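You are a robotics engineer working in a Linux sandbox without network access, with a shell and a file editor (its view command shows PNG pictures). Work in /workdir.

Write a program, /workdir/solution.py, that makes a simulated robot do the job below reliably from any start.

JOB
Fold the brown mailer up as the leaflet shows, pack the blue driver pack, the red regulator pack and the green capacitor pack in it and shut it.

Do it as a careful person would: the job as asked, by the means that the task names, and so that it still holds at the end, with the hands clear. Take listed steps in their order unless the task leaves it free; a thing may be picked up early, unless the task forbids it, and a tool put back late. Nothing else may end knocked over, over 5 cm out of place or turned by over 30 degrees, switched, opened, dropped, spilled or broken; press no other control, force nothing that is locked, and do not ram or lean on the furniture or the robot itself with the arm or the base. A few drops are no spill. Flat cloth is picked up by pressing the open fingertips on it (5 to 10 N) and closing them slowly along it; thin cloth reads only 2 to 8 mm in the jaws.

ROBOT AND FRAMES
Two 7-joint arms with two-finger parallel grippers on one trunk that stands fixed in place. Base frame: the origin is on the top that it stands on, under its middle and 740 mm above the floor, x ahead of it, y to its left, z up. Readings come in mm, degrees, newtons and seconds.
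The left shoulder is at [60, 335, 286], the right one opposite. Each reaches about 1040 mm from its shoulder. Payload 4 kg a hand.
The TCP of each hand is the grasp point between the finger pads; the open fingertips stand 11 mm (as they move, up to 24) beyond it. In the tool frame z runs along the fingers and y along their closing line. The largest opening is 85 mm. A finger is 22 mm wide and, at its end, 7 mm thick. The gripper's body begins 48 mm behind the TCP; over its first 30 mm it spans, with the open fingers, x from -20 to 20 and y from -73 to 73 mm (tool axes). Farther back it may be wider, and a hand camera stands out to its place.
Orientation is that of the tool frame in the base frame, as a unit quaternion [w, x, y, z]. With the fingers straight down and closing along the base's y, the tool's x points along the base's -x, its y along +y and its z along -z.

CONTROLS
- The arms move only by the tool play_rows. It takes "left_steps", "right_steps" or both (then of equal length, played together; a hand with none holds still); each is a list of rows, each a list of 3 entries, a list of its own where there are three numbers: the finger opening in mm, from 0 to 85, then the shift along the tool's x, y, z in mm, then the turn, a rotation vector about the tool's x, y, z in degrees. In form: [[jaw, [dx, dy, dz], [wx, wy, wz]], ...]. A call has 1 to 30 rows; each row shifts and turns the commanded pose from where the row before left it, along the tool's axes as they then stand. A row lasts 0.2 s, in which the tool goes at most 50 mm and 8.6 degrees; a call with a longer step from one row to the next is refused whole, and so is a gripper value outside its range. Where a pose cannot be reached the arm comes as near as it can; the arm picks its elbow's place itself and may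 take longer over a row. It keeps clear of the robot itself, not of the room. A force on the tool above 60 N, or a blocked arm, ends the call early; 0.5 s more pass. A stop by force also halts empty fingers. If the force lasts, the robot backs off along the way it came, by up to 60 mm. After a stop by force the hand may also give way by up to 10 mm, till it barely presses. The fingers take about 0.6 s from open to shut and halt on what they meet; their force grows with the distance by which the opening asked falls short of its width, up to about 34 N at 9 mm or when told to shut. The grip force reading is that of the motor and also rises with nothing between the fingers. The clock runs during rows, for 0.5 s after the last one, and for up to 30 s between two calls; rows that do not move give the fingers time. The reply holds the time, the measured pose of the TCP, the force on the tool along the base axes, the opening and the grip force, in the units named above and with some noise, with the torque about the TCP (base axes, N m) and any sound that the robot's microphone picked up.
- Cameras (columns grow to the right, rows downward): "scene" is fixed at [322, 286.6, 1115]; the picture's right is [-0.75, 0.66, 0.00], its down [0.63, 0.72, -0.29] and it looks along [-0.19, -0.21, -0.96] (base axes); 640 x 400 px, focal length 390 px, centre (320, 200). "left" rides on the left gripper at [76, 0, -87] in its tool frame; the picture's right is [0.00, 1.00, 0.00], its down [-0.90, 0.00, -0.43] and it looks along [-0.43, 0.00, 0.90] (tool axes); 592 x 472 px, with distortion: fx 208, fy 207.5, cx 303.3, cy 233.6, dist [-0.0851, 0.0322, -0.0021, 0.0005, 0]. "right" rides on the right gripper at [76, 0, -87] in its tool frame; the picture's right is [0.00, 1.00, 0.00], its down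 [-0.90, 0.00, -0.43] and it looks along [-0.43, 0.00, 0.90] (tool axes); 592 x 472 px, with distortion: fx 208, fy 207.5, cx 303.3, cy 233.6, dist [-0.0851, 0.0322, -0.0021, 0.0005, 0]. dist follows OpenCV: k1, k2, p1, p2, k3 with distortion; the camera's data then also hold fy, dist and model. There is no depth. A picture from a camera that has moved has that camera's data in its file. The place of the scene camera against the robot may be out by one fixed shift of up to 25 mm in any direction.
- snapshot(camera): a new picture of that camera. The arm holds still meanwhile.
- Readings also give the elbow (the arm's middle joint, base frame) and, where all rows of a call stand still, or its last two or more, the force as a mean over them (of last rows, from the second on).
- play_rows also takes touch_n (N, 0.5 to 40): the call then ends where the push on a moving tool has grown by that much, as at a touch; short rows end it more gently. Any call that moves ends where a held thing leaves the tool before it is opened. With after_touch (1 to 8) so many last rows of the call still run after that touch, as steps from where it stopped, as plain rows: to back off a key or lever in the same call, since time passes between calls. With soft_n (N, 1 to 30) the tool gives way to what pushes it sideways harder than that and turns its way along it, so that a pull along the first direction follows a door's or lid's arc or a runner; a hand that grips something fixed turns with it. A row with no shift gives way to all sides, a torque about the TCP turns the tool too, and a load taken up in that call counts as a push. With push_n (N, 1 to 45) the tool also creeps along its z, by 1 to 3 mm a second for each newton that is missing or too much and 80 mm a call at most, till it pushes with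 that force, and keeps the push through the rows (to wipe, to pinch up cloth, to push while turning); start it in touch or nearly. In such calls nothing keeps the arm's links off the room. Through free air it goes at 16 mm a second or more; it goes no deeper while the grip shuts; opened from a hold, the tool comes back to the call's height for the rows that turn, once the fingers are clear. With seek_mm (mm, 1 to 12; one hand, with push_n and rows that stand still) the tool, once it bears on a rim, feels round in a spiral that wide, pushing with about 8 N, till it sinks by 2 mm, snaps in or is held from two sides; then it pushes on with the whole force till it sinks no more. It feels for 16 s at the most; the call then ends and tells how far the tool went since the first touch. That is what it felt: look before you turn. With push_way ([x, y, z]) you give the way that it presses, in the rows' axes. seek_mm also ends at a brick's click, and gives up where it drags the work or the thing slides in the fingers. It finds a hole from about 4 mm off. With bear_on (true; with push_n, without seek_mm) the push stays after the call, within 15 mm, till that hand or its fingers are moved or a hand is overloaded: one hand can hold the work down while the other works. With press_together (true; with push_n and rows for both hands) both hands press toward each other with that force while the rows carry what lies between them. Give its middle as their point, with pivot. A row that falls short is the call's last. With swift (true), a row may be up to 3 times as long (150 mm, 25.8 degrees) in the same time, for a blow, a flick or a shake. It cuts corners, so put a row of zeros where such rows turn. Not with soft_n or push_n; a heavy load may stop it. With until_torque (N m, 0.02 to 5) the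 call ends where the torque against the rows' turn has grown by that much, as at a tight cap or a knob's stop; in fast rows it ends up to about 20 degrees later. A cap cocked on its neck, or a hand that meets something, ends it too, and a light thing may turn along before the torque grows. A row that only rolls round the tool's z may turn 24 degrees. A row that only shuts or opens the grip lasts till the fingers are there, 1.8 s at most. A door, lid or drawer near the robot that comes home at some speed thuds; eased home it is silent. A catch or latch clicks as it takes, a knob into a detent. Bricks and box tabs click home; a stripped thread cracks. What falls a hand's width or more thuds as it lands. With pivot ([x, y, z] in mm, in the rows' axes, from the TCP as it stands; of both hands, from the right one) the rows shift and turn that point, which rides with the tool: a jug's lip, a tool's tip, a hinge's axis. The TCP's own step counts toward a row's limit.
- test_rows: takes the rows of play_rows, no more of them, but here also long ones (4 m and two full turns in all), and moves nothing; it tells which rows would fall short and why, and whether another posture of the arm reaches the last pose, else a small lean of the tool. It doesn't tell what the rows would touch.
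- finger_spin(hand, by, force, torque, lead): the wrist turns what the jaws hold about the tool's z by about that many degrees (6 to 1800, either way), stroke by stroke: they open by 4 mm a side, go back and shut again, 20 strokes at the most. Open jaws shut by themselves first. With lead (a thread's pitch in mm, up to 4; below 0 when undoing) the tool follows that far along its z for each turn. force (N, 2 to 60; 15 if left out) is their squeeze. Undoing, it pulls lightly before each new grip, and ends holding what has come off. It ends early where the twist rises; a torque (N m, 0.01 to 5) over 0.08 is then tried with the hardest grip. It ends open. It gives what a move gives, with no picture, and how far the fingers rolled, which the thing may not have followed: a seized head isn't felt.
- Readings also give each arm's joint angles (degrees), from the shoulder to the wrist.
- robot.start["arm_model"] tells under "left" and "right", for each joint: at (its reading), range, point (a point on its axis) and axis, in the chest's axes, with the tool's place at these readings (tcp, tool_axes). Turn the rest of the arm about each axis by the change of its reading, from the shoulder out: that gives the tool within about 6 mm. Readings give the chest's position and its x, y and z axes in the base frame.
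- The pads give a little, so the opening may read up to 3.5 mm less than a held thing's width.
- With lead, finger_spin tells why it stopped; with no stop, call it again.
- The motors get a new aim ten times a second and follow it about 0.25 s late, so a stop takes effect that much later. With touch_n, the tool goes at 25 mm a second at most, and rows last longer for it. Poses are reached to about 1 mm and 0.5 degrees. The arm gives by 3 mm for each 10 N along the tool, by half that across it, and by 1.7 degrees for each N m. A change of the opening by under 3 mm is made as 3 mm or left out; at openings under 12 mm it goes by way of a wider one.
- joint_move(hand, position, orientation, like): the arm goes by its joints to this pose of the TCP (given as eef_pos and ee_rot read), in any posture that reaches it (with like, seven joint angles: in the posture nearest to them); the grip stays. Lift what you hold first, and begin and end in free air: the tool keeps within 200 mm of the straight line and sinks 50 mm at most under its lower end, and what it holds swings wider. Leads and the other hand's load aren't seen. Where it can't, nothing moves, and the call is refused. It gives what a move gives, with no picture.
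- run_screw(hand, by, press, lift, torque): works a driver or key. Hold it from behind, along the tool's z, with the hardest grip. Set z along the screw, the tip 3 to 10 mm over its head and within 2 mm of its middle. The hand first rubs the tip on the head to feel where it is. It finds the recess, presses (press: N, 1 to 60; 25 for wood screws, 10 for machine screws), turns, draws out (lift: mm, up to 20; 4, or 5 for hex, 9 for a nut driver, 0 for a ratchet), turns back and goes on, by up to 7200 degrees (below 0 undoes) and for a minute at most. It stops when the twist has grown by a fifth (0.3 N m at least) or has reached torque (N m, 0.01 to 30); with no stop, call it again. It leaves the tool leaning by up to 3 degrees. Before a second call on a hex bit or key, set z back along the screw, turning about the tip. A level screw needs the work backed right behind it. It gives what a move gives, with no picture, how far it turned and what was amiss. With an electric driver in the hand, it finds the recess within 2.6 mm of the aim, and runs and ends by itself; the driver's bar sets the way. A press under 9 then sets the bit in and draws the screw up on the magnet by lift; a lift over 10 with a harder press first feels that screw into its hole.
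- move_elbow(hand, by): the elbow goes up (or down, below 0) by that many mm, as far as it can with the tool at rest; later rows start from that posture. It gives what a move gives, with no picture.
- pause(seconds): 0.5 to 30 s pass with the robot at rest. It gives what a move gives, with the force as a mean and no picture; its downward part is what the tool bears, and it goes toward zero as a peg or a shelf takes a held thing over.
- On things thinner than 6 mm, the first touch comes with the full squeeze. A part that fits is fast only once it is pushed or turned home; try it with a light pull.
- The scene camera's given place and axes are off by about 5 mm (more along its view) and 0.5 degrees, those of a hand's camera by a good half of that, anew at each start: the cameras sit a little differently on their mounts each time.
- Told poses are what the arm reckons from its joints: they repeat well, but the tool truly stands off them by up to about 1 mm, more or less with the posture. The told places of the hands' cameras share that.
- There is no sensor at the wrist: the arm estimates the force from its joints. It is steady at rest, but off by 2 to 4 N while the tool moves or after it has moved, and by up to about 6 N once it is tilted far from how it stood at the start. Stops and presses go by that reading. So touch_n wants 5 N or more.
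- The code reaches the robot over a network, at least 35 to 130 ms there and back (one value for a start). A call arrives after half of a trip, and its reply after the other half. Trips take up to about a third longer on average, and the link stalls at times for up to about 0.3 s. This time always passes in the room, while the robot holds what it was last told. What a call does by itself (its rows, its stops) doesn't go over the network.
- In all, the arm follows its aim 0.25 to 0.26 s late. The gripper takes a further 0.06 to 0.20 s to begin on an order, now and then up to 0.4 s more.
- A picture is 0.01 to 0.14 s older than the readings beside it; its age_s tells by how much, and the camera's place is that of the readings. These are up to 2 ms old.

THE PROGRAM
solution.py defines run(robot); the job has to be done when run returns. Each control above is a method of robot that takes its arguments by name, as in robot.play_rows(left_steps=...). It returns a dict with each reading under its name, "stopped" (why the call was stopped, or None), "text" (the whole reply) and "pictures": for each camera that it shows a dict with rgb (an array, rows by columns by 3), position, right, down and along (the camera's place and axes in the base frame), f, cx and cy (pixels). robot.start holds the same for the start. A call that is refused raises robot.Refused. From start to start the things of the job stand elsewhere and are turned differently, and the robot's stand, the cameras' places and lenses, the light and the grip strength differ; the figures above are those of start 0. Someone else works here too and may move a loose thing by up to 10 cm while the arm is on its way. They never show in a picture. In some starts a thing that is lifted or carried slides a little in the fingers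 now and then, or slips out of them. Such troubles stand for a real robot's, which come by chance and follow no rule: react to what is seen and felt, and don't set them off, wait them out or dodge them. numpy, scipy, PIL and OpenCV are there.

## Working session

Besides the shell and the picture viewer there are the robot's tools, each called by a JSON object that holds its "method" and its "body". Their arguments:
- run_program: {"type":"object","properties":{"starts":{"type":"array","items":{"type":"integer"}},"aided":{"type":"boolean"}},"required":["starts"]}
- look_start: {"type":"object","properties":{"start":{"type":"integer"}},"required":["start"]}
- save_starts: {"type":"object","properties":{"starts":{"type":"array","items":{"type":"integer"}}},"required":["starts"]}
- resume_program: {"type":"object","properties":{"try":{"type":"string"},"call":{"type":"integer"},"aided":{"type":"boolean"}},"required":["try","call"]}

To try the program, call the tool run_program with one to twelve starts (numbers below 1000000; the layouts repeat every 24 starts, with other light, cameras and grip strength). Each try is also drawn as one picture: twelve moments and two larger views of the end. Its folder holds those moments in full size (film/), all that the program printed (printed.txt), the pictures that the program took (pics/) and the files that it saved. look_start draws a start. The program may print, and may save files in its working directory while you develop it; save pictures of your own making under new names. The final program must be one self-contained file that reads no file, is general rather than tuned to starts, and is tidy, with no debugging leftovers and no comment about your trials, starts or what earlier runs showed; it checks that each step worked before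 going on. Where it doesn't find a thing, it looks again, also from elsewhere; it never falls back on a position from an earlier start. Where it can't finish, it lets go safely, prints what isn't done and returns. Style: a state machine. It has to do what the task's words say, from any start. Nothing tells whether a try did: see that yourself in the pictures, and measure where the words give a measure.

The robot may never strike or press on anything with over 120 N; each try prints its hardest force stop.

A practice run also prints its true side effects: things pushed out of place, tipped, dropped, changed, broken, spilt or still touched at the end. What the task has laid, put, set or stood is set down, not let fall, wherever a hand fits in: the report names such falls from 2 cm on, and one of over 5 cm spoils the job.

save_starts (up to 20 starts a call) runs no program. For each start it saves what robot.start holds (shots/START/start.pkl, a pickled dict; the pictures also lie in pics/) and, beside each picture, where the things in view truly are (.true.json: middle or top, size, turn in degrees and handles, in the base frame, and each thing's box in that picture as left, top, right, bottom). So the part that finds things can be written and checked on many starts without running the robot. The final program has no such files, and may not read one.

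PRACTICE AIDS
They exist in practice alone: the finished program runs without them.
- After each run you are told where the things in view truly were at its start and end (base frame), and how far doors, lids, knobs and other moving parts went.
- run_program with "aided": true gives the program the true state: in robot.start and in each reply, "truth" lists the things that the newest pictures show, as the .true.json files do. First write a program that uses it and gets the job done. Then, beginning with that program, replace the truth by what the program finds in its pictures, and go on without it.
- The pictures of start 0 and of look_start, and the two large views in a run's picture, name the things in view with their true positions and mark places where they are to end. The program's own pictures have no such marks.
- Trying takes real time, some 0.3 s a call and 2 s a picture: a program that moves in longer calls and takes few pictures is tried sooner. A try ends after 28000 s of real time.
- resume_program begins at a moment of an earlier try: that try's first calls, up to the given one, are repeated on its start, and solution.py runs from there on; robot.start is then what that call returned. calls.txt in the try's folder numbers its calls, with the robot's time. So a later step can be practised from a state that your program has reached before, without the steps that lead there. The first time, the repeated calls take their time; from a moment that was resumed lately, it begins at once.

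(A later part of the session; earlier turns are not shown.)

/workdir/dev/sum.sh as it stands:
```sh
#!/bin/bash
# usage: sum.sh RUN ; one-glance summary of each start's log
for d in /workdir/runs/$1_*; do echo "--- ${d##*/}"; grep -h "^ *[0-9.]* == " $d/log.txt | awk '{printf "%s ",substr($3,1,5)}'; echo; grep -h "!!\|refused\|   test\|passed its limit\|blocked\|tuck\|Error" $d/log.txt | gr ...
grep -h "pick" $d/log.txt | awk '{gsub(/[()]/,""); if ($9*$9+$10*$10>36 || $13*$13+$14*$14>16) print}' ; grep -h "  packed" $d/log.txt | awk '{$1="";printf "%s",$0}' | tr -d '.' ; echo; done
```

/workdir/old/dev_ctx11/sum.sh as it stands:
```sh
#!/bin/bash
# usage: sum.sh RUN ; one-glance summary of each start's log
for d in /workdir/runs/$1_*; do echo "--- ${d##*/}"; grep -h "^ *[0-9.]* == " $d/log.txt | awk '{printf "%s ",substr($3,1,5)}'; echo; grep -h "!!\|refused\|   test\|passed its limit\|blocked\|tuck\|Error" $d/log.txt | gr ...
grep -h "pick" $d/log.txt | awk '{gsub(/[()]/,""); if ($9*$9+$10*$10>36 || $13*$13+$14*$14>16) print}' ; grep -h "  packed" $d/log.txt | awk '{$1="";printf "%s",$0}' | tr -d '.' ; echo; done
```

{"method": "run_program", "body": {"starts": [237,241,242,244,240,232,229,234], "aided": true}}

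```text
start 237: the program ran to its end; ended at 959 s after 398 calls; force stops 0; side effects: none; picture: runs/071_start237/film.png
truly, at the start (base frame, mm): brown mailer middle [169.0, -119.0, 2.0], turned 70.0 degrees; blue driver pack middle [325.0, -407.0, 11.0], turned -167.0 degrees; brown mailer inside top [165.0, -117.0, 3.0], turned 70.0 degrees; red regulator pack middle [165.0, 248.0, 11.0], turned 165.0 degrees; green capacitor pack middle [208.0, -432.0, 11.0], turned -167.0 degrees; brown mailer right front ear middle [295.0, -35.0, 2.0], turned to -0.0 degrees (shut 90.0, open 0.0); brown mailer right wall top middle [225.0, 41.0, 2.0], turned to 0.0 degrees (shut 90.0, open 0.0); brown mailer right inner wall middle [237.0, 75.0, 2.0], turned to 0.0 degrees (shut 90.0, open 0.0); brown mailer right outer wall middle [213.0, 6.0, 2.0], turned to -0.0 degrees (shut 90.0, open 0.0); brown mailer front wall middle [256.0, -149.0, 2.0], turned to 0.0 degrees (shut 90.0, open 0.0); brown mailer right back ear middle [123.0, 26.0, 2.0], turned to 0.0 degrees (shut 90.0, open 0.0); brown mailer left front ear middle [214.0, -263.0, 2.0], turned to -0.0 degrees (shut 90.0, open 0.0); brown mailer back wall middle [81.0, -88.0, 2.0], turned to -0.0 degrees (shut 90.0, open 0.0); brown mailer left outer wall middle [125.0, -243.0, 2.0], turned to -0.0 degrees (shut 90.0, open 0.0); brown mailer right lid wing middle [33.0, 48.0, 2.0], turned to 0.0 degrees (shut 90.0, open 0.0)
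truly, at the end (base frame, mm): brown mailer left wall top middle [440.0, 64.0, 69.0], turned to 88.9 degrees (shut 90.0, open 0.0); brown mailer lid middle [345.0, 58.0, 66.0], turned to 91.1 degrees (shut 90.0, open 0.0); brown mailer back wall middle [349.0, 0.0, 35.0], turned to 91.1 degrees (shut 90.0, open 0.0); brown mailer front wall middle [341.0, 117.0, 35.0], turned to 89.3 degrees (shut 90.0, open 0.0); brown mailer right wall top middle [250.0, 52.0, 69.0], turned to 87.4 degrees (shut 90.0, open 0.0); brown mailer left inner wall middle [436.0, 64.0, 36.0], turned to 90.5 degrees (shut 90.0, open 0.0); brown mailer left outer wall middle [443.0, 64.0, 35.0], turned to 89.6 degrees (shut 90.0, open 0.0); brown mailer right inner wall middle [254.0, 52.0, 36.0], turned to 92.0 degrees (shut 90.0, open 0.0); brown mailer right outer wall middle [246.0, 52.0, 35.0], turned to 89.6 degrees (shut 90.0, open 0.0); card divider middle [286.0, 500.0, 48.0], turned 90.0 degrees; card divider middle [242.0, 500.0, 48.0], turned 90.0 degrees; card divider middle [198.0, 500.0, 48.0], turned 90.0 degrees
truly, parts that move: brown mailer right front ear turns from 90 (shut) to 0 (open) degrees: -0 at the start, -57.3 to 155.2 on the way, 89.5 at the end; brown mailer right wall top turns from 90 (shut) to 0 (open) degrees: 0 at the start, 0 to 99.4 on the way, 87.4 at the end; brown mailer right inner wall turns from 90 (shut) to 0 (open) degrees: 0 at the start, 0 to 99 on the way, 92 at the end; brown mailer right outer wall turns from 90 (shut) to 0 (open) degrees: -0 at the start, -0 to 90.4 on the way, 89.6 at the end; brown mailer front wall turns from 90 (shut) to 0 (open) degrees: 0 at the start, 0 to 154.7 on the way, 89.3 at the end; brown mailer right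 back ear turns from 90 (shut) to 0 (open) degrees: 0 at the start, 0 to 144.8 on the way, 89.5 at the end; brown mailer left front ear turns from 90 (shut) to 0 (open) degrees: -0 at the start, -57.3 to 155.7 on the way, 89.5 at the end; brown mailer back wall turns from 90 (shut) to 0 (open) degrees: -0 at the start, -0 to 130.9 on the way, 91.1 at the end
The mailer is folded, packed and shut.

start 241: the program ran to its end; ended at 1154 s after 468 calls; force stops 0; side effects: none; picture: runs/071_start241/film.png
truly, at the start (base frame, mm): brown mailer middle [133.0, -49.0, 2.0], turned -87.0 degrees; blue driver pack middle [270.0, 323.0, 11.0], turned -20.0 degrees; brown mailer inside top [137.0, -49.0, 3.0], turned -87.0 degrees; red regulator pack middle [333.0, -305.0, 11.0], turned -164.0 degrees; green capacitor pack middle [239.0, 219.0, 11.0], turned -104.0 degrees; leaflet middle [475.0, 315.0, 133.0], turned -79.0 degrees; brown mailer tuck flap middle [404.0, -36.0, 2.0], turned to -0.0 degrees (shut 90.0, open 0.0); brown mailer right lid wing middle [322.0, -152.0, 2.0], turned to 0.0 degrees (shut 90.0, open 0.0); brown mailer lid middle [317.0, -40.0, 2.0], turned to -0.0 degrees (shut 90.0, open 0.0); brown mailer right back ear middle [230.0, -166.0, 2.0], turned to 0.0 degrees (shut 90.0, open 0.0); brown mailer back wall middle [226.0, -44.0, 2.0], turned to -0.0 degrees (shut 90.0, open 0.0); brown mailer left lid wing middle [311.0, 72.0, 2.0], turned to 0.0 degrees (shut 90.0, open 0.0); brown mailer right outer wall middle [140.0, -181.0, 2.0], turned to -0.0 degrees (shut 90.0, open 0.0); brown mailer left back ear middle [218.0, 77.0, 2.0], turned to 0.0 degrees (shut 90.0, open 0.0); brown mailer right wall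 top middle [141.0, -218.0, 2.0], turned to 0.0 degrees (shut 90.0, open 0.0); brown mailer right inner wall middle [143.0, -254.0, 2.0], turned to 0.0 degrees (shut 90.0, open 0.0)
truly, at the end (base frame, mm): brown mailer left wall top middle [448.0, -353.0, 69.0], turned to 86.4 degrees (shut 90.0, open 0.0); brown mailer left lid wing middle [441.0, -349.0, 41.0], turned to 89.4 degrees (shut 90.0, open 0.0); brown mailer left outer wall middle [451.0, -355.0, 35.0], turned to 89.6 degrees (shut 90.0, open 0.0); brown mailer left inner wall middle [445.0, -351.0, 36.0], turned to 93.0 degrees (shut 90.0, open 0.0); brown mailer lid middle [371.0, -297.0, 66.0], turned to 91.1 degrees (shut 90.0, open 0.0); brown mailer front wall middle [406.0, -249.0, 35.0], turned to 89.2 degrees (shut 90.0, open 0.0); brown mailer tuck flap middle [404.0, -251.0, 34.0], turned to 88.6 degrees (shut 90.0, open 0.0); brown mailer right wall top middle [294.0, -241.0, 69.0], turned to 83.7 degrees (shut 90.0, open 0.0); brown mailer back wall middle [337.0, -344.0, 35.0], turned to 91.1 degrees (shut 90.0, open 0.0); brown mailer right lid wing middle [301.0, -247.0, 41.0], turned to 92.1 degrees (shut 90.0, open 0.0); brown mailer right inner wall middle [297.0, -243.0, 36.0], turned to 95.7 degrees (shut 90.0, open 0.0); brown mailer right outer wall middle [291.0, -239.0, 35.0], turned to 89.6 degrees (shut 90.0, open 0.0); card divider middle [246.0, -600.0, 48.0], turned -90.0 degrees; card divider middle [202.0, -600.0, 48.0], turned -90.0 degrees
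truly, parts that move: brown mailer tuck flap turns from 90 (shut) to 0 (open) degrees: -0 at the start, -0 to 117.7 on the way, 88.6 at the end; brown mailer right lid wing turns from 90 (shut) to 0 (open) degrees: 0 at the start, 0 to 156.2 on the way, 92.1 at the end; brown mailer lid turns from 90 (shut) to 0 (open) degrees: -0 at the start, -41.2 to 91.2 on the way, 91.1 at the end; brown mailer right back ear turns from 90 (shut) to 0 (open) degrees: 0 at the start, 0 to 149.9 on the way, 89.5 at the end; brown mailer back wall turns from 90 (shut) to 0 (open) degrees: -0 at the start, -0 to 133.3 on the way, 91.1 at the end; brown mailer left lid wing turns from 90 (shut) to 0 (open) degrees: 0 at the start, 0 to 152.3 on the way, 89.4 at the end; brown mailer right outer wall turns from 90 (shut) to 0 (open) degrees: -0 at the start, -0 to 90.4 on the way, 89.6 at the end; brown mailer left back ear turns from 90 (shut) to 0 (open) degrees: 0 at the start, 0 to 151.2 on the way, 89.5 at the end
The mailer is folded, packed and shut.

start 242: the program ran to its end; ended at 1223 s after 503 calls; force stops 0; side effects: none; picture: runs/071_start242/film.png
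truly, at the start (base frame, mm): brown mailer middle [151.0, -6.0, 2.0], turned -104.0 degrees; blue driver pack middle [55.0, 206.0, 11.0], turned 1.0 degrees; brown mailer inside top [155.0, -7.0, 3.0], turned -104.0 degrees; red regulator pack middle [180.0, -416.0, 11.0], turned 180.0 degrees; green capacitor pack middle [214.0, 363.0, 11.0], turned 48.0 degrees; leaflet middle [428.0, 330.0, 133.0], turned -85.0 degrees; brown mailer tuck flap middle [414.0, -73.0, 2.0], turned to -0.0 degrees (shut 90.0, open 0.0); brown mailer lid middle [329.0, -51.0, 2.0], turned to -0.0 degrees (shut 90.0, open 0.0); brown mailer right lid wing middle [302.0, -160.0, 2.0], turned to 0.0 degrees (shut 90.0, open 0.0); brown mailer left lid wing middle [357.0, 57.0, 2.0], turned to 0.0 degrees (shut 90.0, open 0.0); brown mailer back wall middle [241.0, -29.0, 2.0], turned to -0.0 degrees (shut 90.0, open 0.0); brown mailer right back ear middle [210.0, -146.0, 2.0], turned to 0.0 degrees (shut 90.0, open 0.0); brown mailer left inner wall middle [202.0, 193.0, 2.0], turned to 0.0 degrees (shut 90.0, open 0.0); brown mailer left back ear middle [270.0, 89.0, 2.0], turned to 0.0 degrees (shut 90.0, open 0.0); brown mailer left wall top middle [193.0, 157.0, 2.0], turned to 0.0 degrees (shut 90.0, open 0.0); brown mailer left outer wall middle [184.0, 122.0, 2.0], turned to -0.0 degrees (shut 90.0, open 0.0)
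truly, at the end (base frame, mm): brown mailer left wall top middle [488.0, -347.0, 69.0], turned to 85.5 degrees (shut 90.0, open 0.0); brown mailer lid middle [415.0, -285.0, 66.0], turned to 91.1 degrees (shut 90.0, open 0.0); brown mailer front wall middle [453.0, -240.0, 35.0], turned to 89.2 degrees (shut 90.0, open 0.0); brown mailer tuck flap middle [451.0, -242.0, 34.0], turned to 88.5 degrees (shut 90.0, open 0.0); brown mailer right wall top middle [342.0, -223.0, 69.0], turned to 83.7 degrees (shut 90.0, open 0.0); brown mailer back wall middle [377.0, -330.0, 35.0], turned to 91.1 degrees (shut 90.0, open 0.0); brown mailer left lid wing middle [481.0, -342.0, 41.0], turned to 90.4 degrees (shut 90.0, open 0.0); brown mailer left inner wall middle [485.0, -344.0, 36.0], turned to 93.9 degrees (shut 90.0, open 0.0); brown mailer left outer wall middle [490.0, -349.0, 35.0], turned to 89.6 degrees (shut 90.0, open 0.0); brown mailer right lid wing middle [348.0, -229.0, 41.0], turned to 90.0 degrees (shut 90.0, open 0.0); brown mailer right inner wall middle [345.0, -226.0, 36.0], turned to 95.6 degrees (shut 90.0, open 0.0); brown mailer right outer wall middle [340.0, -221.0, 35.0], turned to 89.6 degrees (shut 90.0, open 0.0); card divider middle [246.0, -600.0, 48.0], turned -90.0 degrees; card divider middle [202.0, -600.0, 48.0], turned -90.0 degrees; card divider middle [158.0, -600.0, 48.0], turned -90.0 degrees; divider block middle [180.0, -600.0, 13.0], turned -90.0 degrees
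truly, parts that move: brown mailer tuck flap turns from 90 (shut) to 0 (open) degrees: -0 at the start, -0 to 120 on the way, 88.5 at the end; brown mailer lid turns from 90 (shut) to 0 (open) degrees: -0 at the start, -38 to 91.2 on the way, 91.1 at the end; brown mailer right lid wing turns from 90 (shut) to 0 (open) degrees: 0 at the start, 0 to 152.9 on the way, 90 at the end; brown mailer left lid wing turns from 90 (shut) to 0 (open) degrees: 0 at the start, 0 to 153.5 on the way, 90.4 at the end; brown mailer back wall turns from 90 (shut) to 0 (open) degrees: -0 at the start, -0 to 130.8 on the way, 91.1 at the end; brown mailer right back ear turns from 90 (shut) to 0 (open) degrees: 0 at the start, 0 to 151.3 on the way, 89.5 at the end; brown mailer left inner wall turns from 90 (shut) to 0 (open) degrees: 0 at the start, 0 to 99.1 on the way, 93.9 at the end; brown mailer left back ear turns from 90 (shut) to 0 (open) degrees: 0 at the start, -0.2 to 149 on the way, 89.5 at the end
Trouble with the front wall: the mailer is not where it was
The mailer is folded, packed and shut.

start 244: the program ran to its end; ended at 1105 s after 447 calls; force stops 0; side effects: none; picture: runs/071_start244/film.png
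truly, at the start (base frame, mm): brown mailer middle [197.0, 367.0, 2.0], turned -100.0 degrees; blue driver pack middle [46.0, 730.0, 11.0], turned -81.0 degrees; brown mailer inside top [200.0, 366.0, 3.0], turned -100.0 degrees; red regulator pack middle [228.0, 41.0, 11.0], turned 120.0 degrees; green capacitor pack middle [306.0, 679.0, 11.0], turned 46.0 degrees; leaflet middle [482.0, -429.0, 133.0], turned -90.0 degrees; leaflet middle [512.0, 729.0, 133.0], turned -93.0 degrees; card divider middle [246.0, -200.0, 48.0], turned -90.0 degrees; brown mailer left lid wing middle [397.0, 445.0, 2.0], turned to 0.0 degrees (shut 90.0, open 0.0); brown mailer left back ear middle [308.0, 470.0, 2.0], turned to 0.0 degrees (shut 90.0, open 0.0); brown mailer left inner wall middle [232.0, 569.0, 2.0], turned to 0.0 degrees (shut 90.0, open 0.0); brown mailer left wall top middle [226.0, 533.0, 2.0], turned to 0.0 degrees (shut 90.0, open 0.0); grid tote middle [180.0, -430.0, 36.0], turned -90.0 degrees; brown mailer left outer wall middle [220.0, 497.0, 2.0], turned to -0.0 degrees (shut 90.0, open 0.0); brown mailer lid middle [377.0, 335.0, 2.0], turned to -0.0 degrees (shut 90.0, open 0.0); yellow stick lamp middle [244.0, -611.0, 63.0], turned 70.0 degrees
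truly, at the end (base frame, mm): brown mailer right wall top middle [338.0, 194.0, 69.0], turned to 89.1 degrees (shut 90.0, open 0.0); brown mailer lid middle [421.0, 241.0, 73.0], turned to 86.4 degrees (shut 90.0, open 0.0); brown mailer tuck flap middle [392.0, 290.0, 46.0], turned to 92.7 degrees (shut 90.0, open 0.0); brown mailer right lid wing middle [344.0, 198.0, 48.0], turned to 89.0 degrees (shut 90.0, open 0.0); brown mailer front wall middle [390.0, 294.0, 35.0], turned to 89.1 degrees (shut 90.0, open 0.0); brown mailer right inner wall middle [341.0, 196.0, 36.0], turned to 90.3 degrees (shut 90.0, open 0.0); brown mailer right outer wall middle [335.0, 193.0, 35.0], turned to 89.6 degrees (shut 90.0, open 0.0); brown mailer back wall middle [450.0, 191.0, 35.0], turned to 89.6 degrees (shut 90.0, open 0.0); brown mailer left wall top middle [502.0, 291.0, 69.0], turned to 82.4 degrees (shut 90.0, open 0.0); brown mailer left inner wall middle [499.0, 289.0, 36.0], turned to 97.0 degrees (shut 90.0, open 0.0); brown mailer left outer wall middle [505.0, 292.0, 35.0], turned to 89.6 degrees (shut 90.0, open 0.0)
truly, parts that move: brown mailer left lid wing turns from 90 (shut) to 0 (open) degrees: 0 at the start, 0 to 152.6 on the way, 90 at the end; brown mailer left back ear turns from 90 (shut) to 0 (open) degrees: 0 at the start, 0 to 152.6 on the way, 89.5 at the end; brown mailer left inner wall turns from 90 (shut) to 0 (open) degrees: 0 at the start, 0 to 102.6 on the way, 97 at the end; brown mailer left wall top turns from 90 (shut) to 0 (open) degrees: 0 at the start, 0 to 99.5 on the way, 82.4 at the end; brown mailer left outer wall turns from 90 (shut) to 0 (open) degrees: -0 at the start, -0 to 90.2 on the way, 89.6 at the end; brown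 mailer lid turns from 90 (shut) to 0 (open) degrees: -0 at the start, -41 to 91.5 on the way, 86.4 at the end; brown mailer tuck flap turns from 90 (shut) to 0 (open) degrees: -0 at the start, -0 to 130.1 on the way, 92.7 at the end; brown mailer back wall turns from 90 (shut) to 0 (open) degrees: -0 at the start, -0 to 131.9 on the way, 89.6 at the end
Trouble with the ears: the mailer is not where it was
The mailer is folded, packed and shut.

start 240: the program ran to its end; ended at 1236 s after 501 calls; force stops 0; side effects: none; picture: runs/071_start240/film.png
truly, at the start (base frame, mm): brown mailer middle [181.0, 98.0, 2.0], turned 71.0 degrees; blue driver pack middle [194.0, -206.0, 11.0], turned -6.0 degrees; brown mailer inside top [177.0, 100.0, 3.0], turned 71.0 degrees; red regulator pack middle [234.0, 477.0, 11.0], turned 129.0 degrees; green capacitor pack middle [15.0, -207.0, 11.0], turned -74.0 degrees; brown mailer front wall middle [268.0, 68.0, 2.0], turned to 0.0 degrees (shut 90.0, open 0.0); brown mailer left front ear middle [227.0, -46.0, 2.0], turned to -0.0 degrees (shut 90.0, open 0.0); brown mailer right inner wall middle [249.0, 292.0, 2.0], turned to 0.0 degrees (shut 90.0, open 0.0); brown mailer right front ear middle [307.0, 182.0, 2.0], turned to -0.0 degrees (shut 90.0, open 0.0); brown mailer right wall top middle [237.0, 257.0, 2.0], turned to 0.0 degrees (shut 90.0, open 0.0); brown mailer left outer wall middle [137.0, -26.0, 2.0], turned to -0.0 degrees (shut 90.0, open 0.0); brown mailer left wall top middle [125.0, -61.0, 2.0], turned to 0.0 degrees (shut 90.0, open 0.0); brown mailer right outer wall middle [225.0, 223.0, 2.0], turned to -0.0 degrees (shut 90.0, open 0.0); brown mailer left inner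 wall middle [113.0, -95.0, 2.0], turned to 0.0 degrees (shut 90.0, open 0.0)
truly, at the end (base frame, mm): brown mailer middle [172.0, -3.0, 2.0], turned -157.0 degrees; brown mailer left wall top middle [260.0, 33.0, 69.0], turned to 88.8 degrees (shut 90.0, open 0.0); brown mailer back wall middle [194.0, -57.0, 35.0], turned to 91.1 degrees (shut 90.0, open 0.0); brown mailer right wall top middle [84.0, -40.0, 69.0], turned to 83.9 degrees (shut 90.0, open 0.0); brown mailer lid middle [172.0, -4.0, 66.0], turned to 91.1 degrees (shut 90.0, open 0.0); brown mailer front wall middle [149.0, 51.0, 35.0], turned to 89.2 degrees (shut 90.0, open 0.0); brown mailer tuck flap middle [150.0, 49.0, 34.0], turned to 88.5 degrees (shut 90.0, open 0.0); brown mailer left lid wing middle [252.0, 29.0, 41.0], turned to 90.4 degrees (shut 90.0, open 0.0); brown mailer left inner wall middle [256.0, 32.0, 36.0], turned to 90.6 degrees (shut 90.0, open 0.0); brown mailer left outer wall middle [263.0, 34.0, 35.0], turned to 89.6 degrees (shut 90.0, open 0.0); brown mailer right inner wall middle [87.0, -38.0, 36.0], turned to 95.5 degrees (shut 90.0, open 0.0); brown mailer right outer wall middle [81.0, -41.0, 35.0], turned to 89.6 degrees (shut 90.0, open 0.0)
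truly, parts that move: brown mailer front wall turns from 90 (shut) to 0 (open) degrees: 0 at the start, 0 to 152.6 on the way, 89.2 at the end; brown mailer left front ear turns from 90 (shut) to 0 (open) degrees: -0 at the start, -50.2 to 154.5 on the way, 89.5 at the end; brown mailer right inner wall turns from 90 (shut) to 0 (open) degrees: 0 at the start, 0 to 99.4 on the way, 95.5 at the end; brown mailer right front ear turns from 90 (shut) to 0 (open) degrees: -0 at the start, -50.2 to 156.5 on the way, 89.5 at the end; brown mailer right wall top turns from 90 (shut) to 0 (open) degrees: 0 at the start, 0 to 99.6 on the way, 83.9 at the end; brown mailer left outer wall turns from 90 (shut) to 0 (open) degrees: -0 at the start, -0 to 90.4 on the way, 89.6 at the end; brown mailer left wall top turns from 90 (shut) to 0 (open) degrees: 0 at the start, 0 to 99.1 on the way, 88.8 at the end; brown mailer right outer wall turns from 90 (shut) to 0 (open) degrees: -0 at the start, -0 to 90.2 on the way, 89.6 at the end
The mailer is folded, packed and shut.

start 232: the program ran to its end; ended at 1125 s after 459 calls; force stops 0; side effects: none; picture: runs/071_start232/film.png
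truly, at the start (base frame, mm): brown mailer middle [265.0, 9.0, 2.0], turned 84.0 degrees; blue driver pack middle [219.0, -319.0, 11.0], turned 160.0 degrees; brown mailer inside top [261.0, 9.0, 3.0], turned 84.0 degrees; red regulator pack middle [67.0, 221.0, 11.0], turned 170.0 degrees; green capacitor pack middle [7.0, -230.0, 11.0], turned 42.0 degrees; brown mailer right front ear middle [369.0, 119.0, 2.0], turned to -0.0 degrees (shut 90.0, open 0.0); brown mailer front wall middle [356.0, -1.0, 2.0], turned to -0.0 degrees (shut 90.0, open 0.0); brown mailer right outer wall middle [279.0, 140.0, 2.0], turned to -0.0 degrees (shut 90.0, open 0.0); brown mailer right wall top middle [284.0, 177.0, 2.0], turned to 0.0 degrees (shut 90.0, open 0.0); brown mailer right inner wall middle [288.0, 213.0, 2.0], turned to 0.0 degrees (shut 90.0, open 0.0); brown mailer right back ear middle [188.0, 140.0, 2.0], turned to 0.0 degrees (shut 90.0, open 0.0); brown mailer left front ear middle [342.0, -122.0, 2.0], turned to -0.0 degrees (shut 90.0, open 0.0); brown mailer back wall middle [173.0, 19.0, 2.0], turned to -0.0 degrees (shut 90.0, open 0.0); brown mailer left outer wall middle [250.0, -122.0, 2.0], turned to -0.0 degrees (shut 90.0, open 0.0); brown mailer left wall top middle [246.0, -159.0, 2.0], turned to 0.0 degrees (shut 90.0, open 0.0); brown mailer left back ear middle [161.0, -101.0, 2.0], turned to 0.0 degrees (shut 90.0, open 0.0)
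truly, at the end (base frame, mm): brown mailer right wall top middle [320.0, 163.0, 69.0], turned to 86.4 degrees (shut 90.0, open 0.0); brown mailer left wall top middle [291.0, -26.0, 69.0], turned to 87.7 degrees (shut 90.0, open 0.0); brown mailer right lid wing middle [318.0, 155.0, 41.0], turned to 89.5 degrees (shut 90.0, open 0.0); brown mailer lid middle [305.0, 69.0, 66.0], turned to 91.1 degrees (shut 90.0, open 0.0); brown mailer right outer wall middle [320.0, 166.0, 35.0], turned to 89.6 degrees (shut 90.0, open 0.0); brown mailer right inner wall middle [319.0, 159.0, 36.0], turned to 93.0 degrees (shut 90.0, open 0.0); brown mailer left lid wing middle [291.0, -18.0, 41.0], turned to 89.2 degrees (shut 90.0, open 0.0); brown mailer left outer wall middle [291.0, -29.0, 35.0], turned to 89.6 degrees (shut 90.0, open 0.0); brown mailer left inner wall middle [292.0, -22.0, 36.0], turned to 91.6 degrees (shut 90.0, open 0.0); brown mailer back wall middle [248.0, 77.0, 35.0], turned to 91.1 degrees (shut 90.0, open 0.0); brown mailer front wall middle [364.0, 60.0, 35.0], turned to 89.3 degrees (shut 90.0, open 0.0); brown mailer tuck flap middle [361.0, 60.0, 34.0], turned to 88.5 degrees (shut 90.0, open 0.0)
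truly, parts that move: brown mailer right front ear turns from 90 (shut) to 0 (open) degrees: -0 at the start, -50.4 to 156.6 on the way, 89.5 at the end; brown mailer front wall turns from 90 (shut) to 0 (open) degrees: -0 at the start, -0 to 152.7 on the way, 89.3 at the end; brown mailer right outer wall turns from 90 (shut) to 0 (open) degrees: -0 at the start, -0 to 89.8 on the way, 89.6 at the end; brown mailer right wall top turns from 90 (shut) to 0 (open) degrees: 0 at the start, 0 to 99 on the way, 86.4 at the end; brown mailer right inner wall turns from 90 (shut) to 0 (open) degrees: 0 at the start, 0 to 98.5 on the way, 93 at the end; brown mailer right back ear turns from 90 (shut) to 0 (open) degrees: 0 at the start, 0 to 148.5 on the way, 89.5 at the end; brown mailer left front ear turns from 90 (shut) to 0 (open) degrees: -0 at the start, -50.4 to 156.1 on the way, 89.5 at the end; brown mailer back wall turns from 90 (shut) to 0 (open) degrees: -0 at the start, -0.1 to 131.6 on the way, 91.1 at the end
Trouble with clearing the work place: the fingers do not have the red pack
Trouble with packing: it found no way there; nothing moved
The mailer is folded, packed and shut.

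start 229: the program ran to its end; ended at 915 s after 384 calls; force stops 0; side effects: none; picture: runs/071_start229/film.png
truly, at the start (base frame, mm): brown mailer middle [209.0, 102.0, 2.0], turned 82.0 degrees; blue driver pack middle [290.0, -188.0, 11.0], turned 175.0 degrees; brown mailer inside top [205.0, 103.0, 3.0], turned 82.0 degrees; red regulator pack middle [199.0, 391.0, 11.0], turned -12.0 degrees; green capacitor pack middle [117.0, -184.0, 11.0], turned -64.0 degrees; brown mailer left front ear middle [282.0, -31.0, 2.0], turned to -0.0 degrees (shut 90.0, open 0.0); brown mailer front wall middle [300.0, 89.0, 2.0], turned to 0.0 degrees (shut 90.0, open 0.0); brown mailer left outer wall middle [190.0, -28.0, 2.0], turned to -0.0 degrees (shut 90.0, open 0.0); brown mailer left wall top middle [185.0, -65.0, 2.0], turned to 0.0 degrees (shut 90.0, open 0.0); brown mailer left inner wall middle [179.0, -101.0, 2.0], turned to 0.0 degrees (shut 90.0, open 0.0); brown mailer right inner wall middle [238.0, 306.0, 2.0], turned to 0.0 degrees (shut 90.0, open 0.0); brown mailer right front ear middle [316.0, 209.0, 2.0], turned to -0.0 degrees (shut 90.0, open 0.0); brown mailer right wall top middle [233.0, 270.0, 2.0], turned to 0.0 degrees (shut 90.0, open 0.0); brown mailer left back ear middle [101.0, -4.0, 2.0], turned to 0.0 degrees (shut 90.0, open 0.0); brown mailer right outer wall middle [228.0, 233.0, 2.0], turned to -0.0 degrees (shut 90.0, open 0.0); brown mailer back wall middle [117.0, 116.0, 2.0], turned to -0.0 degrees (shut 90.0, open 0.0)
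truly, at the end (base frame, mm): brown mailer right wall top middle [352.0, 67.0, 69.0], turned to 89.3 degrees (shut 90.0, open 0.0); brown mailer left wall top middle [366.0, -123.0, 69.0], turned to 83.2 degrees (shut 90.0, open 0.0); brown mailer lid middle [359.0, -28.0, 66.0], turned to 91.1 degrees (shut 90.0, open 0.0); brown mailer right lid wing middle [352.0, 59.0, 41.0], turned to 89.7 degrees (shut 90.0, open 0.0); brown mailer left lid wing middle [364.0, -115.0, 41.0], turned to 89.6 degrees (shut 90.0, open 0.0); brown mailer right outer wall middle [352.0, 70.0, 35.0], turned to 89.6 degrees (shut 90.0, open 0.0); brown mailer right inner wall middle [352.0, 63.0, 36.0], turned to 90.1 degrees (shut 90.0, open 0.0); brown mailer left inner wall middle [365.0, -119.0, 36.0], turned to 96.1 degrees (shut 90.0, open 0.0); brown mailer left outer wall middle [366.0, -126.0, 35.0], turned to 89.6 degrees (shut 90.0, open 0.0); brown mailer back wall middle [301.0, -32.0, 35.0], turned to 91.1 degrees (shut 90.0, open 0.0); brown mailer tuck flap middle [415.0, -24.0, 34.0], turned to 88.5 degrees (shut 90.0, open 0.0); brown mailer front wall middle [418.0, -24.0, 35.0], turned to 89.2 degrees (shut 90.0, open 0.0)
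truly, parts that move: brown mailer left front ear turns from 90 (shut) to 0 (open) degrees: -0 at the start, -47.3 to 155.2 on the way, 89.5 at the end; brown mailer front wall turns from 90 (shut) to 0 (open) degrees: 0 at the start, 0 to 151.9 on the way, 89.2 at the end; brown mailer left outer wall turns from 90 (shut) to 0 (open) degrees: -0 at the start, -0 to 89.9 on the way, 89.6 at the end; brown mailer left wall top turns from 90 (shut) to 0 (open) degrees: 0 at the start, 0 to 99.1 on the way, 83.2 at the end; brown mailer left inner wall turns from 90 (shut) to 0 (open) degrees: 0 at the start, 0 to 98 on the way, 96.1 at the end; brown mailer right inner wall turns from 90 (shut) to 0 (open) degrees: 0 at the start, 0 to 98.8 on the way, 90.1 at the end; brown mailer right front ear turns from 90 (shut) to 0 (open) degrees: -0 at the start, -47.3 to 156.1 on the way, 89.5 at the end; brown mailer right wall top turns from 90 (shut) to 0 (open) degrees: 0 at the start, 0 to 99.7 on the way, 89.3 at the end
The mailer is folded, packed and shut.

start 234: the program ran to its end; ended at 897 s after 387 calls; force stops 0; side effects: none; picture: runs/071_start234/film.png
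truly, at the start (base frame, mm): brown mailer middle [230.0, 90.0, 2.0], turned 103.0 degrees; blue driver pack middle [236.0, -225.0, 11.0], turned -169.0 degrees; brown mailer inside top [226.0, 89.0, 3.0], turned 103.0 degrees; red regulator pack middle [191.0, 391.0, 11.0], turned -125.0 degrees; green capacitor pack middle [379.0, -121.0, 11.0], turned 168.0 degrees; brown mailer left front ear middle [347.0, -7.0, 2.0], turned to -0.0 degrees (shut 90.0, open 0.0); brown mailer left inner wall middle [278.0, -109.0, 2.0], turned to 0.0 degrees (shut 90.0, open 0.0); brown mailer left wall top middle [270.0, -74.0, 2.0], turned to 0.0 degrees (shut 90.0, open 0.0); brown mailer left outer wall middle [261.0, -38.0, 2.0], turned to -0.0 degrees (shut 90.0, open 0.0); brown mailer front wall middle [320.0, 111.0, 2.0], turned to 0.0 degrees (shut 90.0, open 0.0); brown mailer left back ear middle [170.0, -49.0, 2.0], turned to 0.0 degrees (shut 90.0, open 0.0); brown mailer right front ear middle [291.0, 229.0, 2.0], turned to -0.0 degrees (shut 90.0, open 0.0); card divider middle [286.0, 650.0, 48.0], turned 90.0 degrees
truly, at the end (base frame, mm): brown mailer right wall top middle [369.0, 190.0, 69.0], turned to 88.9 degrees (shut 90.0, open 0.0); brown mailer left wall top middle [377.0, 0.0, 69.0], turned to 81.6 degrees (shut 90.0, open 0.0); brown mailer lid middle [372.0, 95.0, 66.0], turned to 91.4 degrees (shut 90.0, open 0.0); brown mailer right lid wing middle [368.0, 182.0, 41.0], turned to 90.2 degrees (shut 90.0, open 0.0); brown mailer left lid wing middle [376.0, 8.0, 41.0], turned to 89.8 degrees (shut 90.0, open 0.0); brown mailer right outer wall middle [368.0, 194.0, 35.0], turned to 89.6 degrees (shut 90.0, open 0.0); brown mailer right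 inner wall middle [369.0, 187.0, 36.0], turned to 90.5 degrees (shut 90.0, open 0.0); brown mailer left inner wall middle [377.0, 4.0, 37.0], turned to 97.7 degrees (shut 90.0, open 0.0); brown mailer left outer wall middle [377.0, -3.0, 35.0], turned to 89.6 degrees (shut 90.0, open 0.0); brown mailer back wall middle [314.0, 93.0, 35.0], turned to 90.8 degrees (shut 90.0, open 0.0); brown mailer tuck flap middle [429.0, 98.0, 34.0], turned to 88.2 degrees (shut 90.0, open 0.0); brown mailer front wall middle [432.0, 98.0, 35.0], turned to 89.2 degrees (shut 90.0, open 0.0)
truly, parts that move: brown mailer left front ear turns from 90 (shut) to 0 (open) degrees: -0 at the start, -56.6 to 156.1 on the way, 89.5 at the end; brown mailer left inner wall turns from 90 (shut) to 0 (open) degrees: 0 at the start, 0 to 98.5 on the way, 97.7 at the end; brown mailer left wall top turns from 90 (shut) to 0 (open) degrees: 0 at the start, 0 to 99.5 on the way, 81.6 at the end; brown mailer left outer wall turns from 90 (shut) to 0 (open) degrees: -0 at the start, -0 to 90.4 on the way, 89.6 at the end; brown mailer front wall turns from 90 (shut) to 0 (open) degrees: 0 at the start, 0 to 154.5 on the way, 89.2 at the end; brown mailer left back ear turns from 90 (shut) to 0 (open) degrees: 0 at the start, 0 to 149.1 on the way, 89.5 at the end; brown mailer right front ear turns from 90 (shut) to 0 (open) degrees: -0 at the start, -56.6 to 157.1 on the way, 89.5 at the end; brown mailer back wall turns from 90 (shut) to 0 (open) degrees: -0 at the start, -0 to 133.3 on the way, 90.8 at the end
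The mailer is folded, packed and shut.
```

```bash
cd /workdir; dev/sum.sh 071; grep "elbow\|leant" runs/071_*/log.txt | cut -c1-170 | head -60
```

```text
--- 071_start229
surve make_ front back_ ears ears ears ears packs packs packs flap wings wings lid end 
876.1    tuck True L=64 T=118 o+=90 tab[90.3  0.5]
 red True [-32 10 14] y-89 t 0 green True [26 7 14] y90 t 0 blue True [ 1 -8 36] y-180 t 0
--- 071_start232
surve make_ recov make_ make_ front back_ ears ears ears ears recov packs packs packs packs flap wings wings lid end 
!! Trouble with clearing the work place: the fingers do not have the red pack
   refused joint_move it found no way there; nothing moved
   refused joint_move it found no way there; nothing moved
!! Trouble with packing: it found no way there; nothing moved
1086.6    tuck True L=62 T=123 o-=90 w-=90 tab[-90.3   0.8]
 red True [-31 9 14] y90 t 0 green True [27 6 14] y-90 t 0 blue True [ -2 -10 36] y179 t 0
--- 071_start234
surve make_ front back_ ears ears ears ears packs packs packs flap wings wings lid end 
865.3    tuck True L=64 T=119 o-=90 tab[-90.2   1.5]
 red True [-31 11 14] y92 t 0 green True [27 9 14] y90 t 0 blue True [ 2 -8 36] y180 t 0
--- 071_start237
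surve make_ front back_ ears ears ears ears packs packs packs flap wings wings lid end 
925.2    tuck True L=62 T=124
 red True [-35 11 14] y90 t 0 green True [25 7 14] y90 t 0 blue True [-6 -5 36] y179 t 0
--- 071_start240
surve make_ make_ front back_ ears ears ears ears packs packs packs flap wings wings wings lid end 
   test [-44. -27.   1. 121.   1.  86. -20.] right hand would fall short: row 5 (row 5: the arm would meet the robot's body; short
   test [-44. -27.   1. 121.   0.  86. -20.] right hand would fall short: row 5 (row 5: the arm would meet the robot's body; short
   test [107.  29. 173. 121.  -3.  87.   2.] right hand would fall short: row 5 (row 5: the arm would meet the robot's body; short
1201.6    tuck True L=64 T=119
   pick 822 green left awk 20 w 36.0 +3.0 -4.0 +0.0 > +5.2 -3.5 -1.0 w35.6
 red True [-31 11 14] y-90 t 0 green True [27 3 14] y90 t 0 blue True [ 2 -8 36] y0 t 0
--- 071_start241
surve make_ make_ front back_ ears ears ears ears packs packs packs flap wings wings lid end 
1125.5    tuck True L=64 T=118 o+=90 tab[90.2  1.2]
   pick 739 red right awk 20 w 46.0 -12.6 -15.9 -4.4 > +0.3 -0.1 -1.3 w46.8
 red True [-32 10 14] y91 t 0 green True [29 7 14] y-91 t 0 blue True [ 1 -7 36] y-1 t 0
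--- 071_start242
surve make_ make_ make_ recov front front back_ ears ears ears ears packs packs packs flap wings wings lid end 
!! Trouble with the front wall: the mailer is not where it was
   refused joint_move it found no way there; nothing moved
1190.2    tuck True B=91 L=61 T=120 o+=90 tab[90.2  1.2]
   pick 76 green left awk 71 w 36.0 +1.8 +20.9 -38.6 > +2.3 +21.4 -38.8 w35.5
 red True [-31 7 14] y90 t 0 green True [26 9 14] y-90 t 0 blue True [ 1 -7 36] y-0 t 0
--- 071_start244
surve make_ front back_ recov ears ears ears ears ears packs packs packs flap wings wings lid end 
!! Trouble with the ears: the mailer is not where it was
1071.9    tuck True B=91 L=59 T=130 o+=90 w+=89 tab[90.2  0.5]
 red True [-33 9 14] y-90 t 0 green True [29 7 14] y90 t 0 blue True [-5 -9 36] y1 t 0
runs/071_start229/log.txt:   far elbow 663 play_rows left [ 95. 676. 523.] sw 50
runs/071_start229/log.txt:   far elbow 667 play_rows left [143. 681. 504.] sw 52
runs/071_start229/log.txt:   elbow 669 left by 92 sw 52>25 [200. 579. 595.] tcp 1.0
runs/071_start229/log.txt:   far elbow 867 play_rows right [-119. -200.  644.] sw 42
runs/071_start232/log.txt:   far elbow 145 play_rows right [ -21. -645.  553.] sw -87
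runs/071_start232/log.txt:   far elbow 657 play_rows left [-123.  457.  643.] sw -33
runs/071_start232/log.txt:   far elbow 685 play_rows left [-121.  458.  644.] sw -32
runs/071_start232/log.txt:   far elbow 857 play_rows right [  82. -646.  563.] sw -61
runs/071_start232/log.txt:   elbow 860 right by 111 sw -61>-26 [  85. -493.  673.] tcp 0.9
runs/071_start232/log.txt:   far elbow 861 play_rows right [ 152. -640.  556.] sw -41
runs/071_start232/log.txt:   far elbow 864 play_rows right [ 190. -639.  541.] sw -43
runs/071_start232/log.txt:   elbow 866 right by 55 sw -43>-27 [ 220. -572.  592.] tcp 0.1
runs/071_start232/log.txt:   far elbow 1076 play_rows left [-218.  214.  580.] sw -65
runs/071_start234/log.txt:   far elbow 104 joint_move left [-98. 354. 675.] sw 1
runs/071_start234/log.txt:   far elbow 106 play_rows left [-97. 354. 676.] sw 1
runs/071_start234/log.txt:   far elbow 776 play_rows left [126. 669. 526.] sw 50
runs/071_start234/log.txt:   far elbow 777 play_rows left [154. 713. 432.] sw 53
runs/071_start234/log.txt:   far elbow 784 play_rows left [222. 685. 444.] sw 55
runs/071_start234/log.txt:   far elbow 790 play_rows left [222. 687. 440.] sw 56
runs/071_start234/log.txt:   far elbow 793 play_rows left [193. 696. 447.] sw 55
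runs/071_start234/log.txt:   elbow 794 left by 89 sw 55>28 [248. 616. 530.] tcp 0.6
runs/071_start234/log.txt:   far elbow 856 play_rows left [-155.  164.  608.] sw -55
runs/071_start237/log.txt:   elbow 331 left by 93 sw 53>27 [347. 275. 588.] tcp 0.2
runs/071_start237/log.txt:   elbow 691 right by 61 sw 47>28 [ 269. -219.  634.] tcp 0.2
runs/071_start237/log.txt:   elbow 746 left by 92 sw 58>28 [393. 441. 519.] tcp 0.3
runs/071_start237/log.txt:   far elbow 752 play_rows left [312. 664. 330.] sw 65
runs/071_start237/log.txt:   elbow 754 left by 141 sw 65>26 [379. 534. 470.] tcp 0.5
runs/071_start240/log.txt:   far elbow 164 joint_move left [-92. 288. 676.] sw 3
runs/071_start240/log.txt:   far elbow 166 play_rows left [-91. 288. 676.] sw 3
runs/071_start240/log.txt:   far elbow 359 joint_move left [-102.  293.  673.] sw 2
runs/071_start240/log.txt:   far elbow 361 play_rows left [-101.  293.  673.] sw 1
runs/071_start240/log.txt:   far elbow 466 joint_move right [-107. -383.  669.] sw -1
runs/071_start240/log.txt:   far elbow 469 play_rows right [-106. -383.  669.] sw -1
runs/071_start240/log.txt:   far elbow 632 joint_move right [ -98. -349.  676.] sw -1
runs/071_start240/log.txt:   far elbow 635 play_rows right [ -96. -348.  676.] sw -1
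runs/071_start240/log.txt:   elbow 676 left by 137 sw 62>26 [382. 244. 543.] tcp 0.1
runs/071_start240/log.txt:   elbow 743 right by 62 sw 46>27 [132. -18. 558.] tcp 0.3
runs/071_start240/log.txt:   far elbow 1034 joint_move right [ -91. -273.  674.] sw -2
runs/071_start240/log.txt:   far elbow 1038 play_rows right [ -91. -273.  675.] sw -2
runs/071_start240/log.txt:   far elbow 1232 joint_move left [-98. 395. 670.] sw 1
runs/071_start240/log.txt:   far elbow 1235 play_rows left [-98. 395. 670.] sw 1
runs/071_start241/log.txt:   elbow 668 left by 126 sw 60>27 [386. 254. 541.] tcp 0.0
runs/071_start241/log.txt:   far elbow 910 play_rows right [  91. -679.  520.] sw -71
runs/071_start241/log.txt:   elbow 913 right by 153 sw -71>-25 [  88. -494.  672.] tcp 0.9
runs/071_start241/log.txt:   far elbow 914 play_rows right [ 153. -635.  560.] sw -39
runs/071_start241/log.txt:   far elbow 918 play_rows right [ 191. -636.  544.] sw -42
runs/071_start242/log.txt:   far elbow 105 play_rows left [-120.  116.  600.] sw 2
runs/071_start242/log.txt:   far elbow 107 play_rows left [-120.  116.  600.] sw 2
runs/071_start242/log.txt:   far elbow 109 play_rows left [-120.  116.  600.] sw 2
runs/071_start242/log.txt:   far elbow 970 play_rows right [  84. -669.  534.] sw -68
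runs/071_start242/log.txt:   elbow 972 right by 138 sw -68>-25 [  89. -496.  671.] tcp 0.9
runs/071_start242/log.txt:   far elbow 974 play_rows right [ 145. -635.  563.] sw -39
runs/071_start242/log.txt:   far elbow 977 play_rows right [ 185. -636.  547.] sw -41
runs/071_start244/log.txt:   elbow 324 left by 61 sw -47>-27 [376. 228. 545.] tcp 0.1
runs/071_start244/log.txt:   elbow 746 left by 71 sw -49>-27 [224. 227. 659.] tcp 0.6
runs/071_start244/log.txt:   elbow 749 left by 59 sw -46>-27 [231. 178. 639.] tcp 0.9
runs/071_start244/log.txt:   far elbow 846 joint_move left [-103.  271.  669.] sw 1
runs/071_start244/log.txt:   far elbow 1023 play_rows left [128. 626. 577.] sw 47
runs/071_start244/log.txt:   far elbow 1027 play_rows left [180. 634. 551.] sw 45
runs/071_start244/log.txt:   elbow 1028 left by 61 sw 45>26 [208. 556. 609.] tcp 0.2
```

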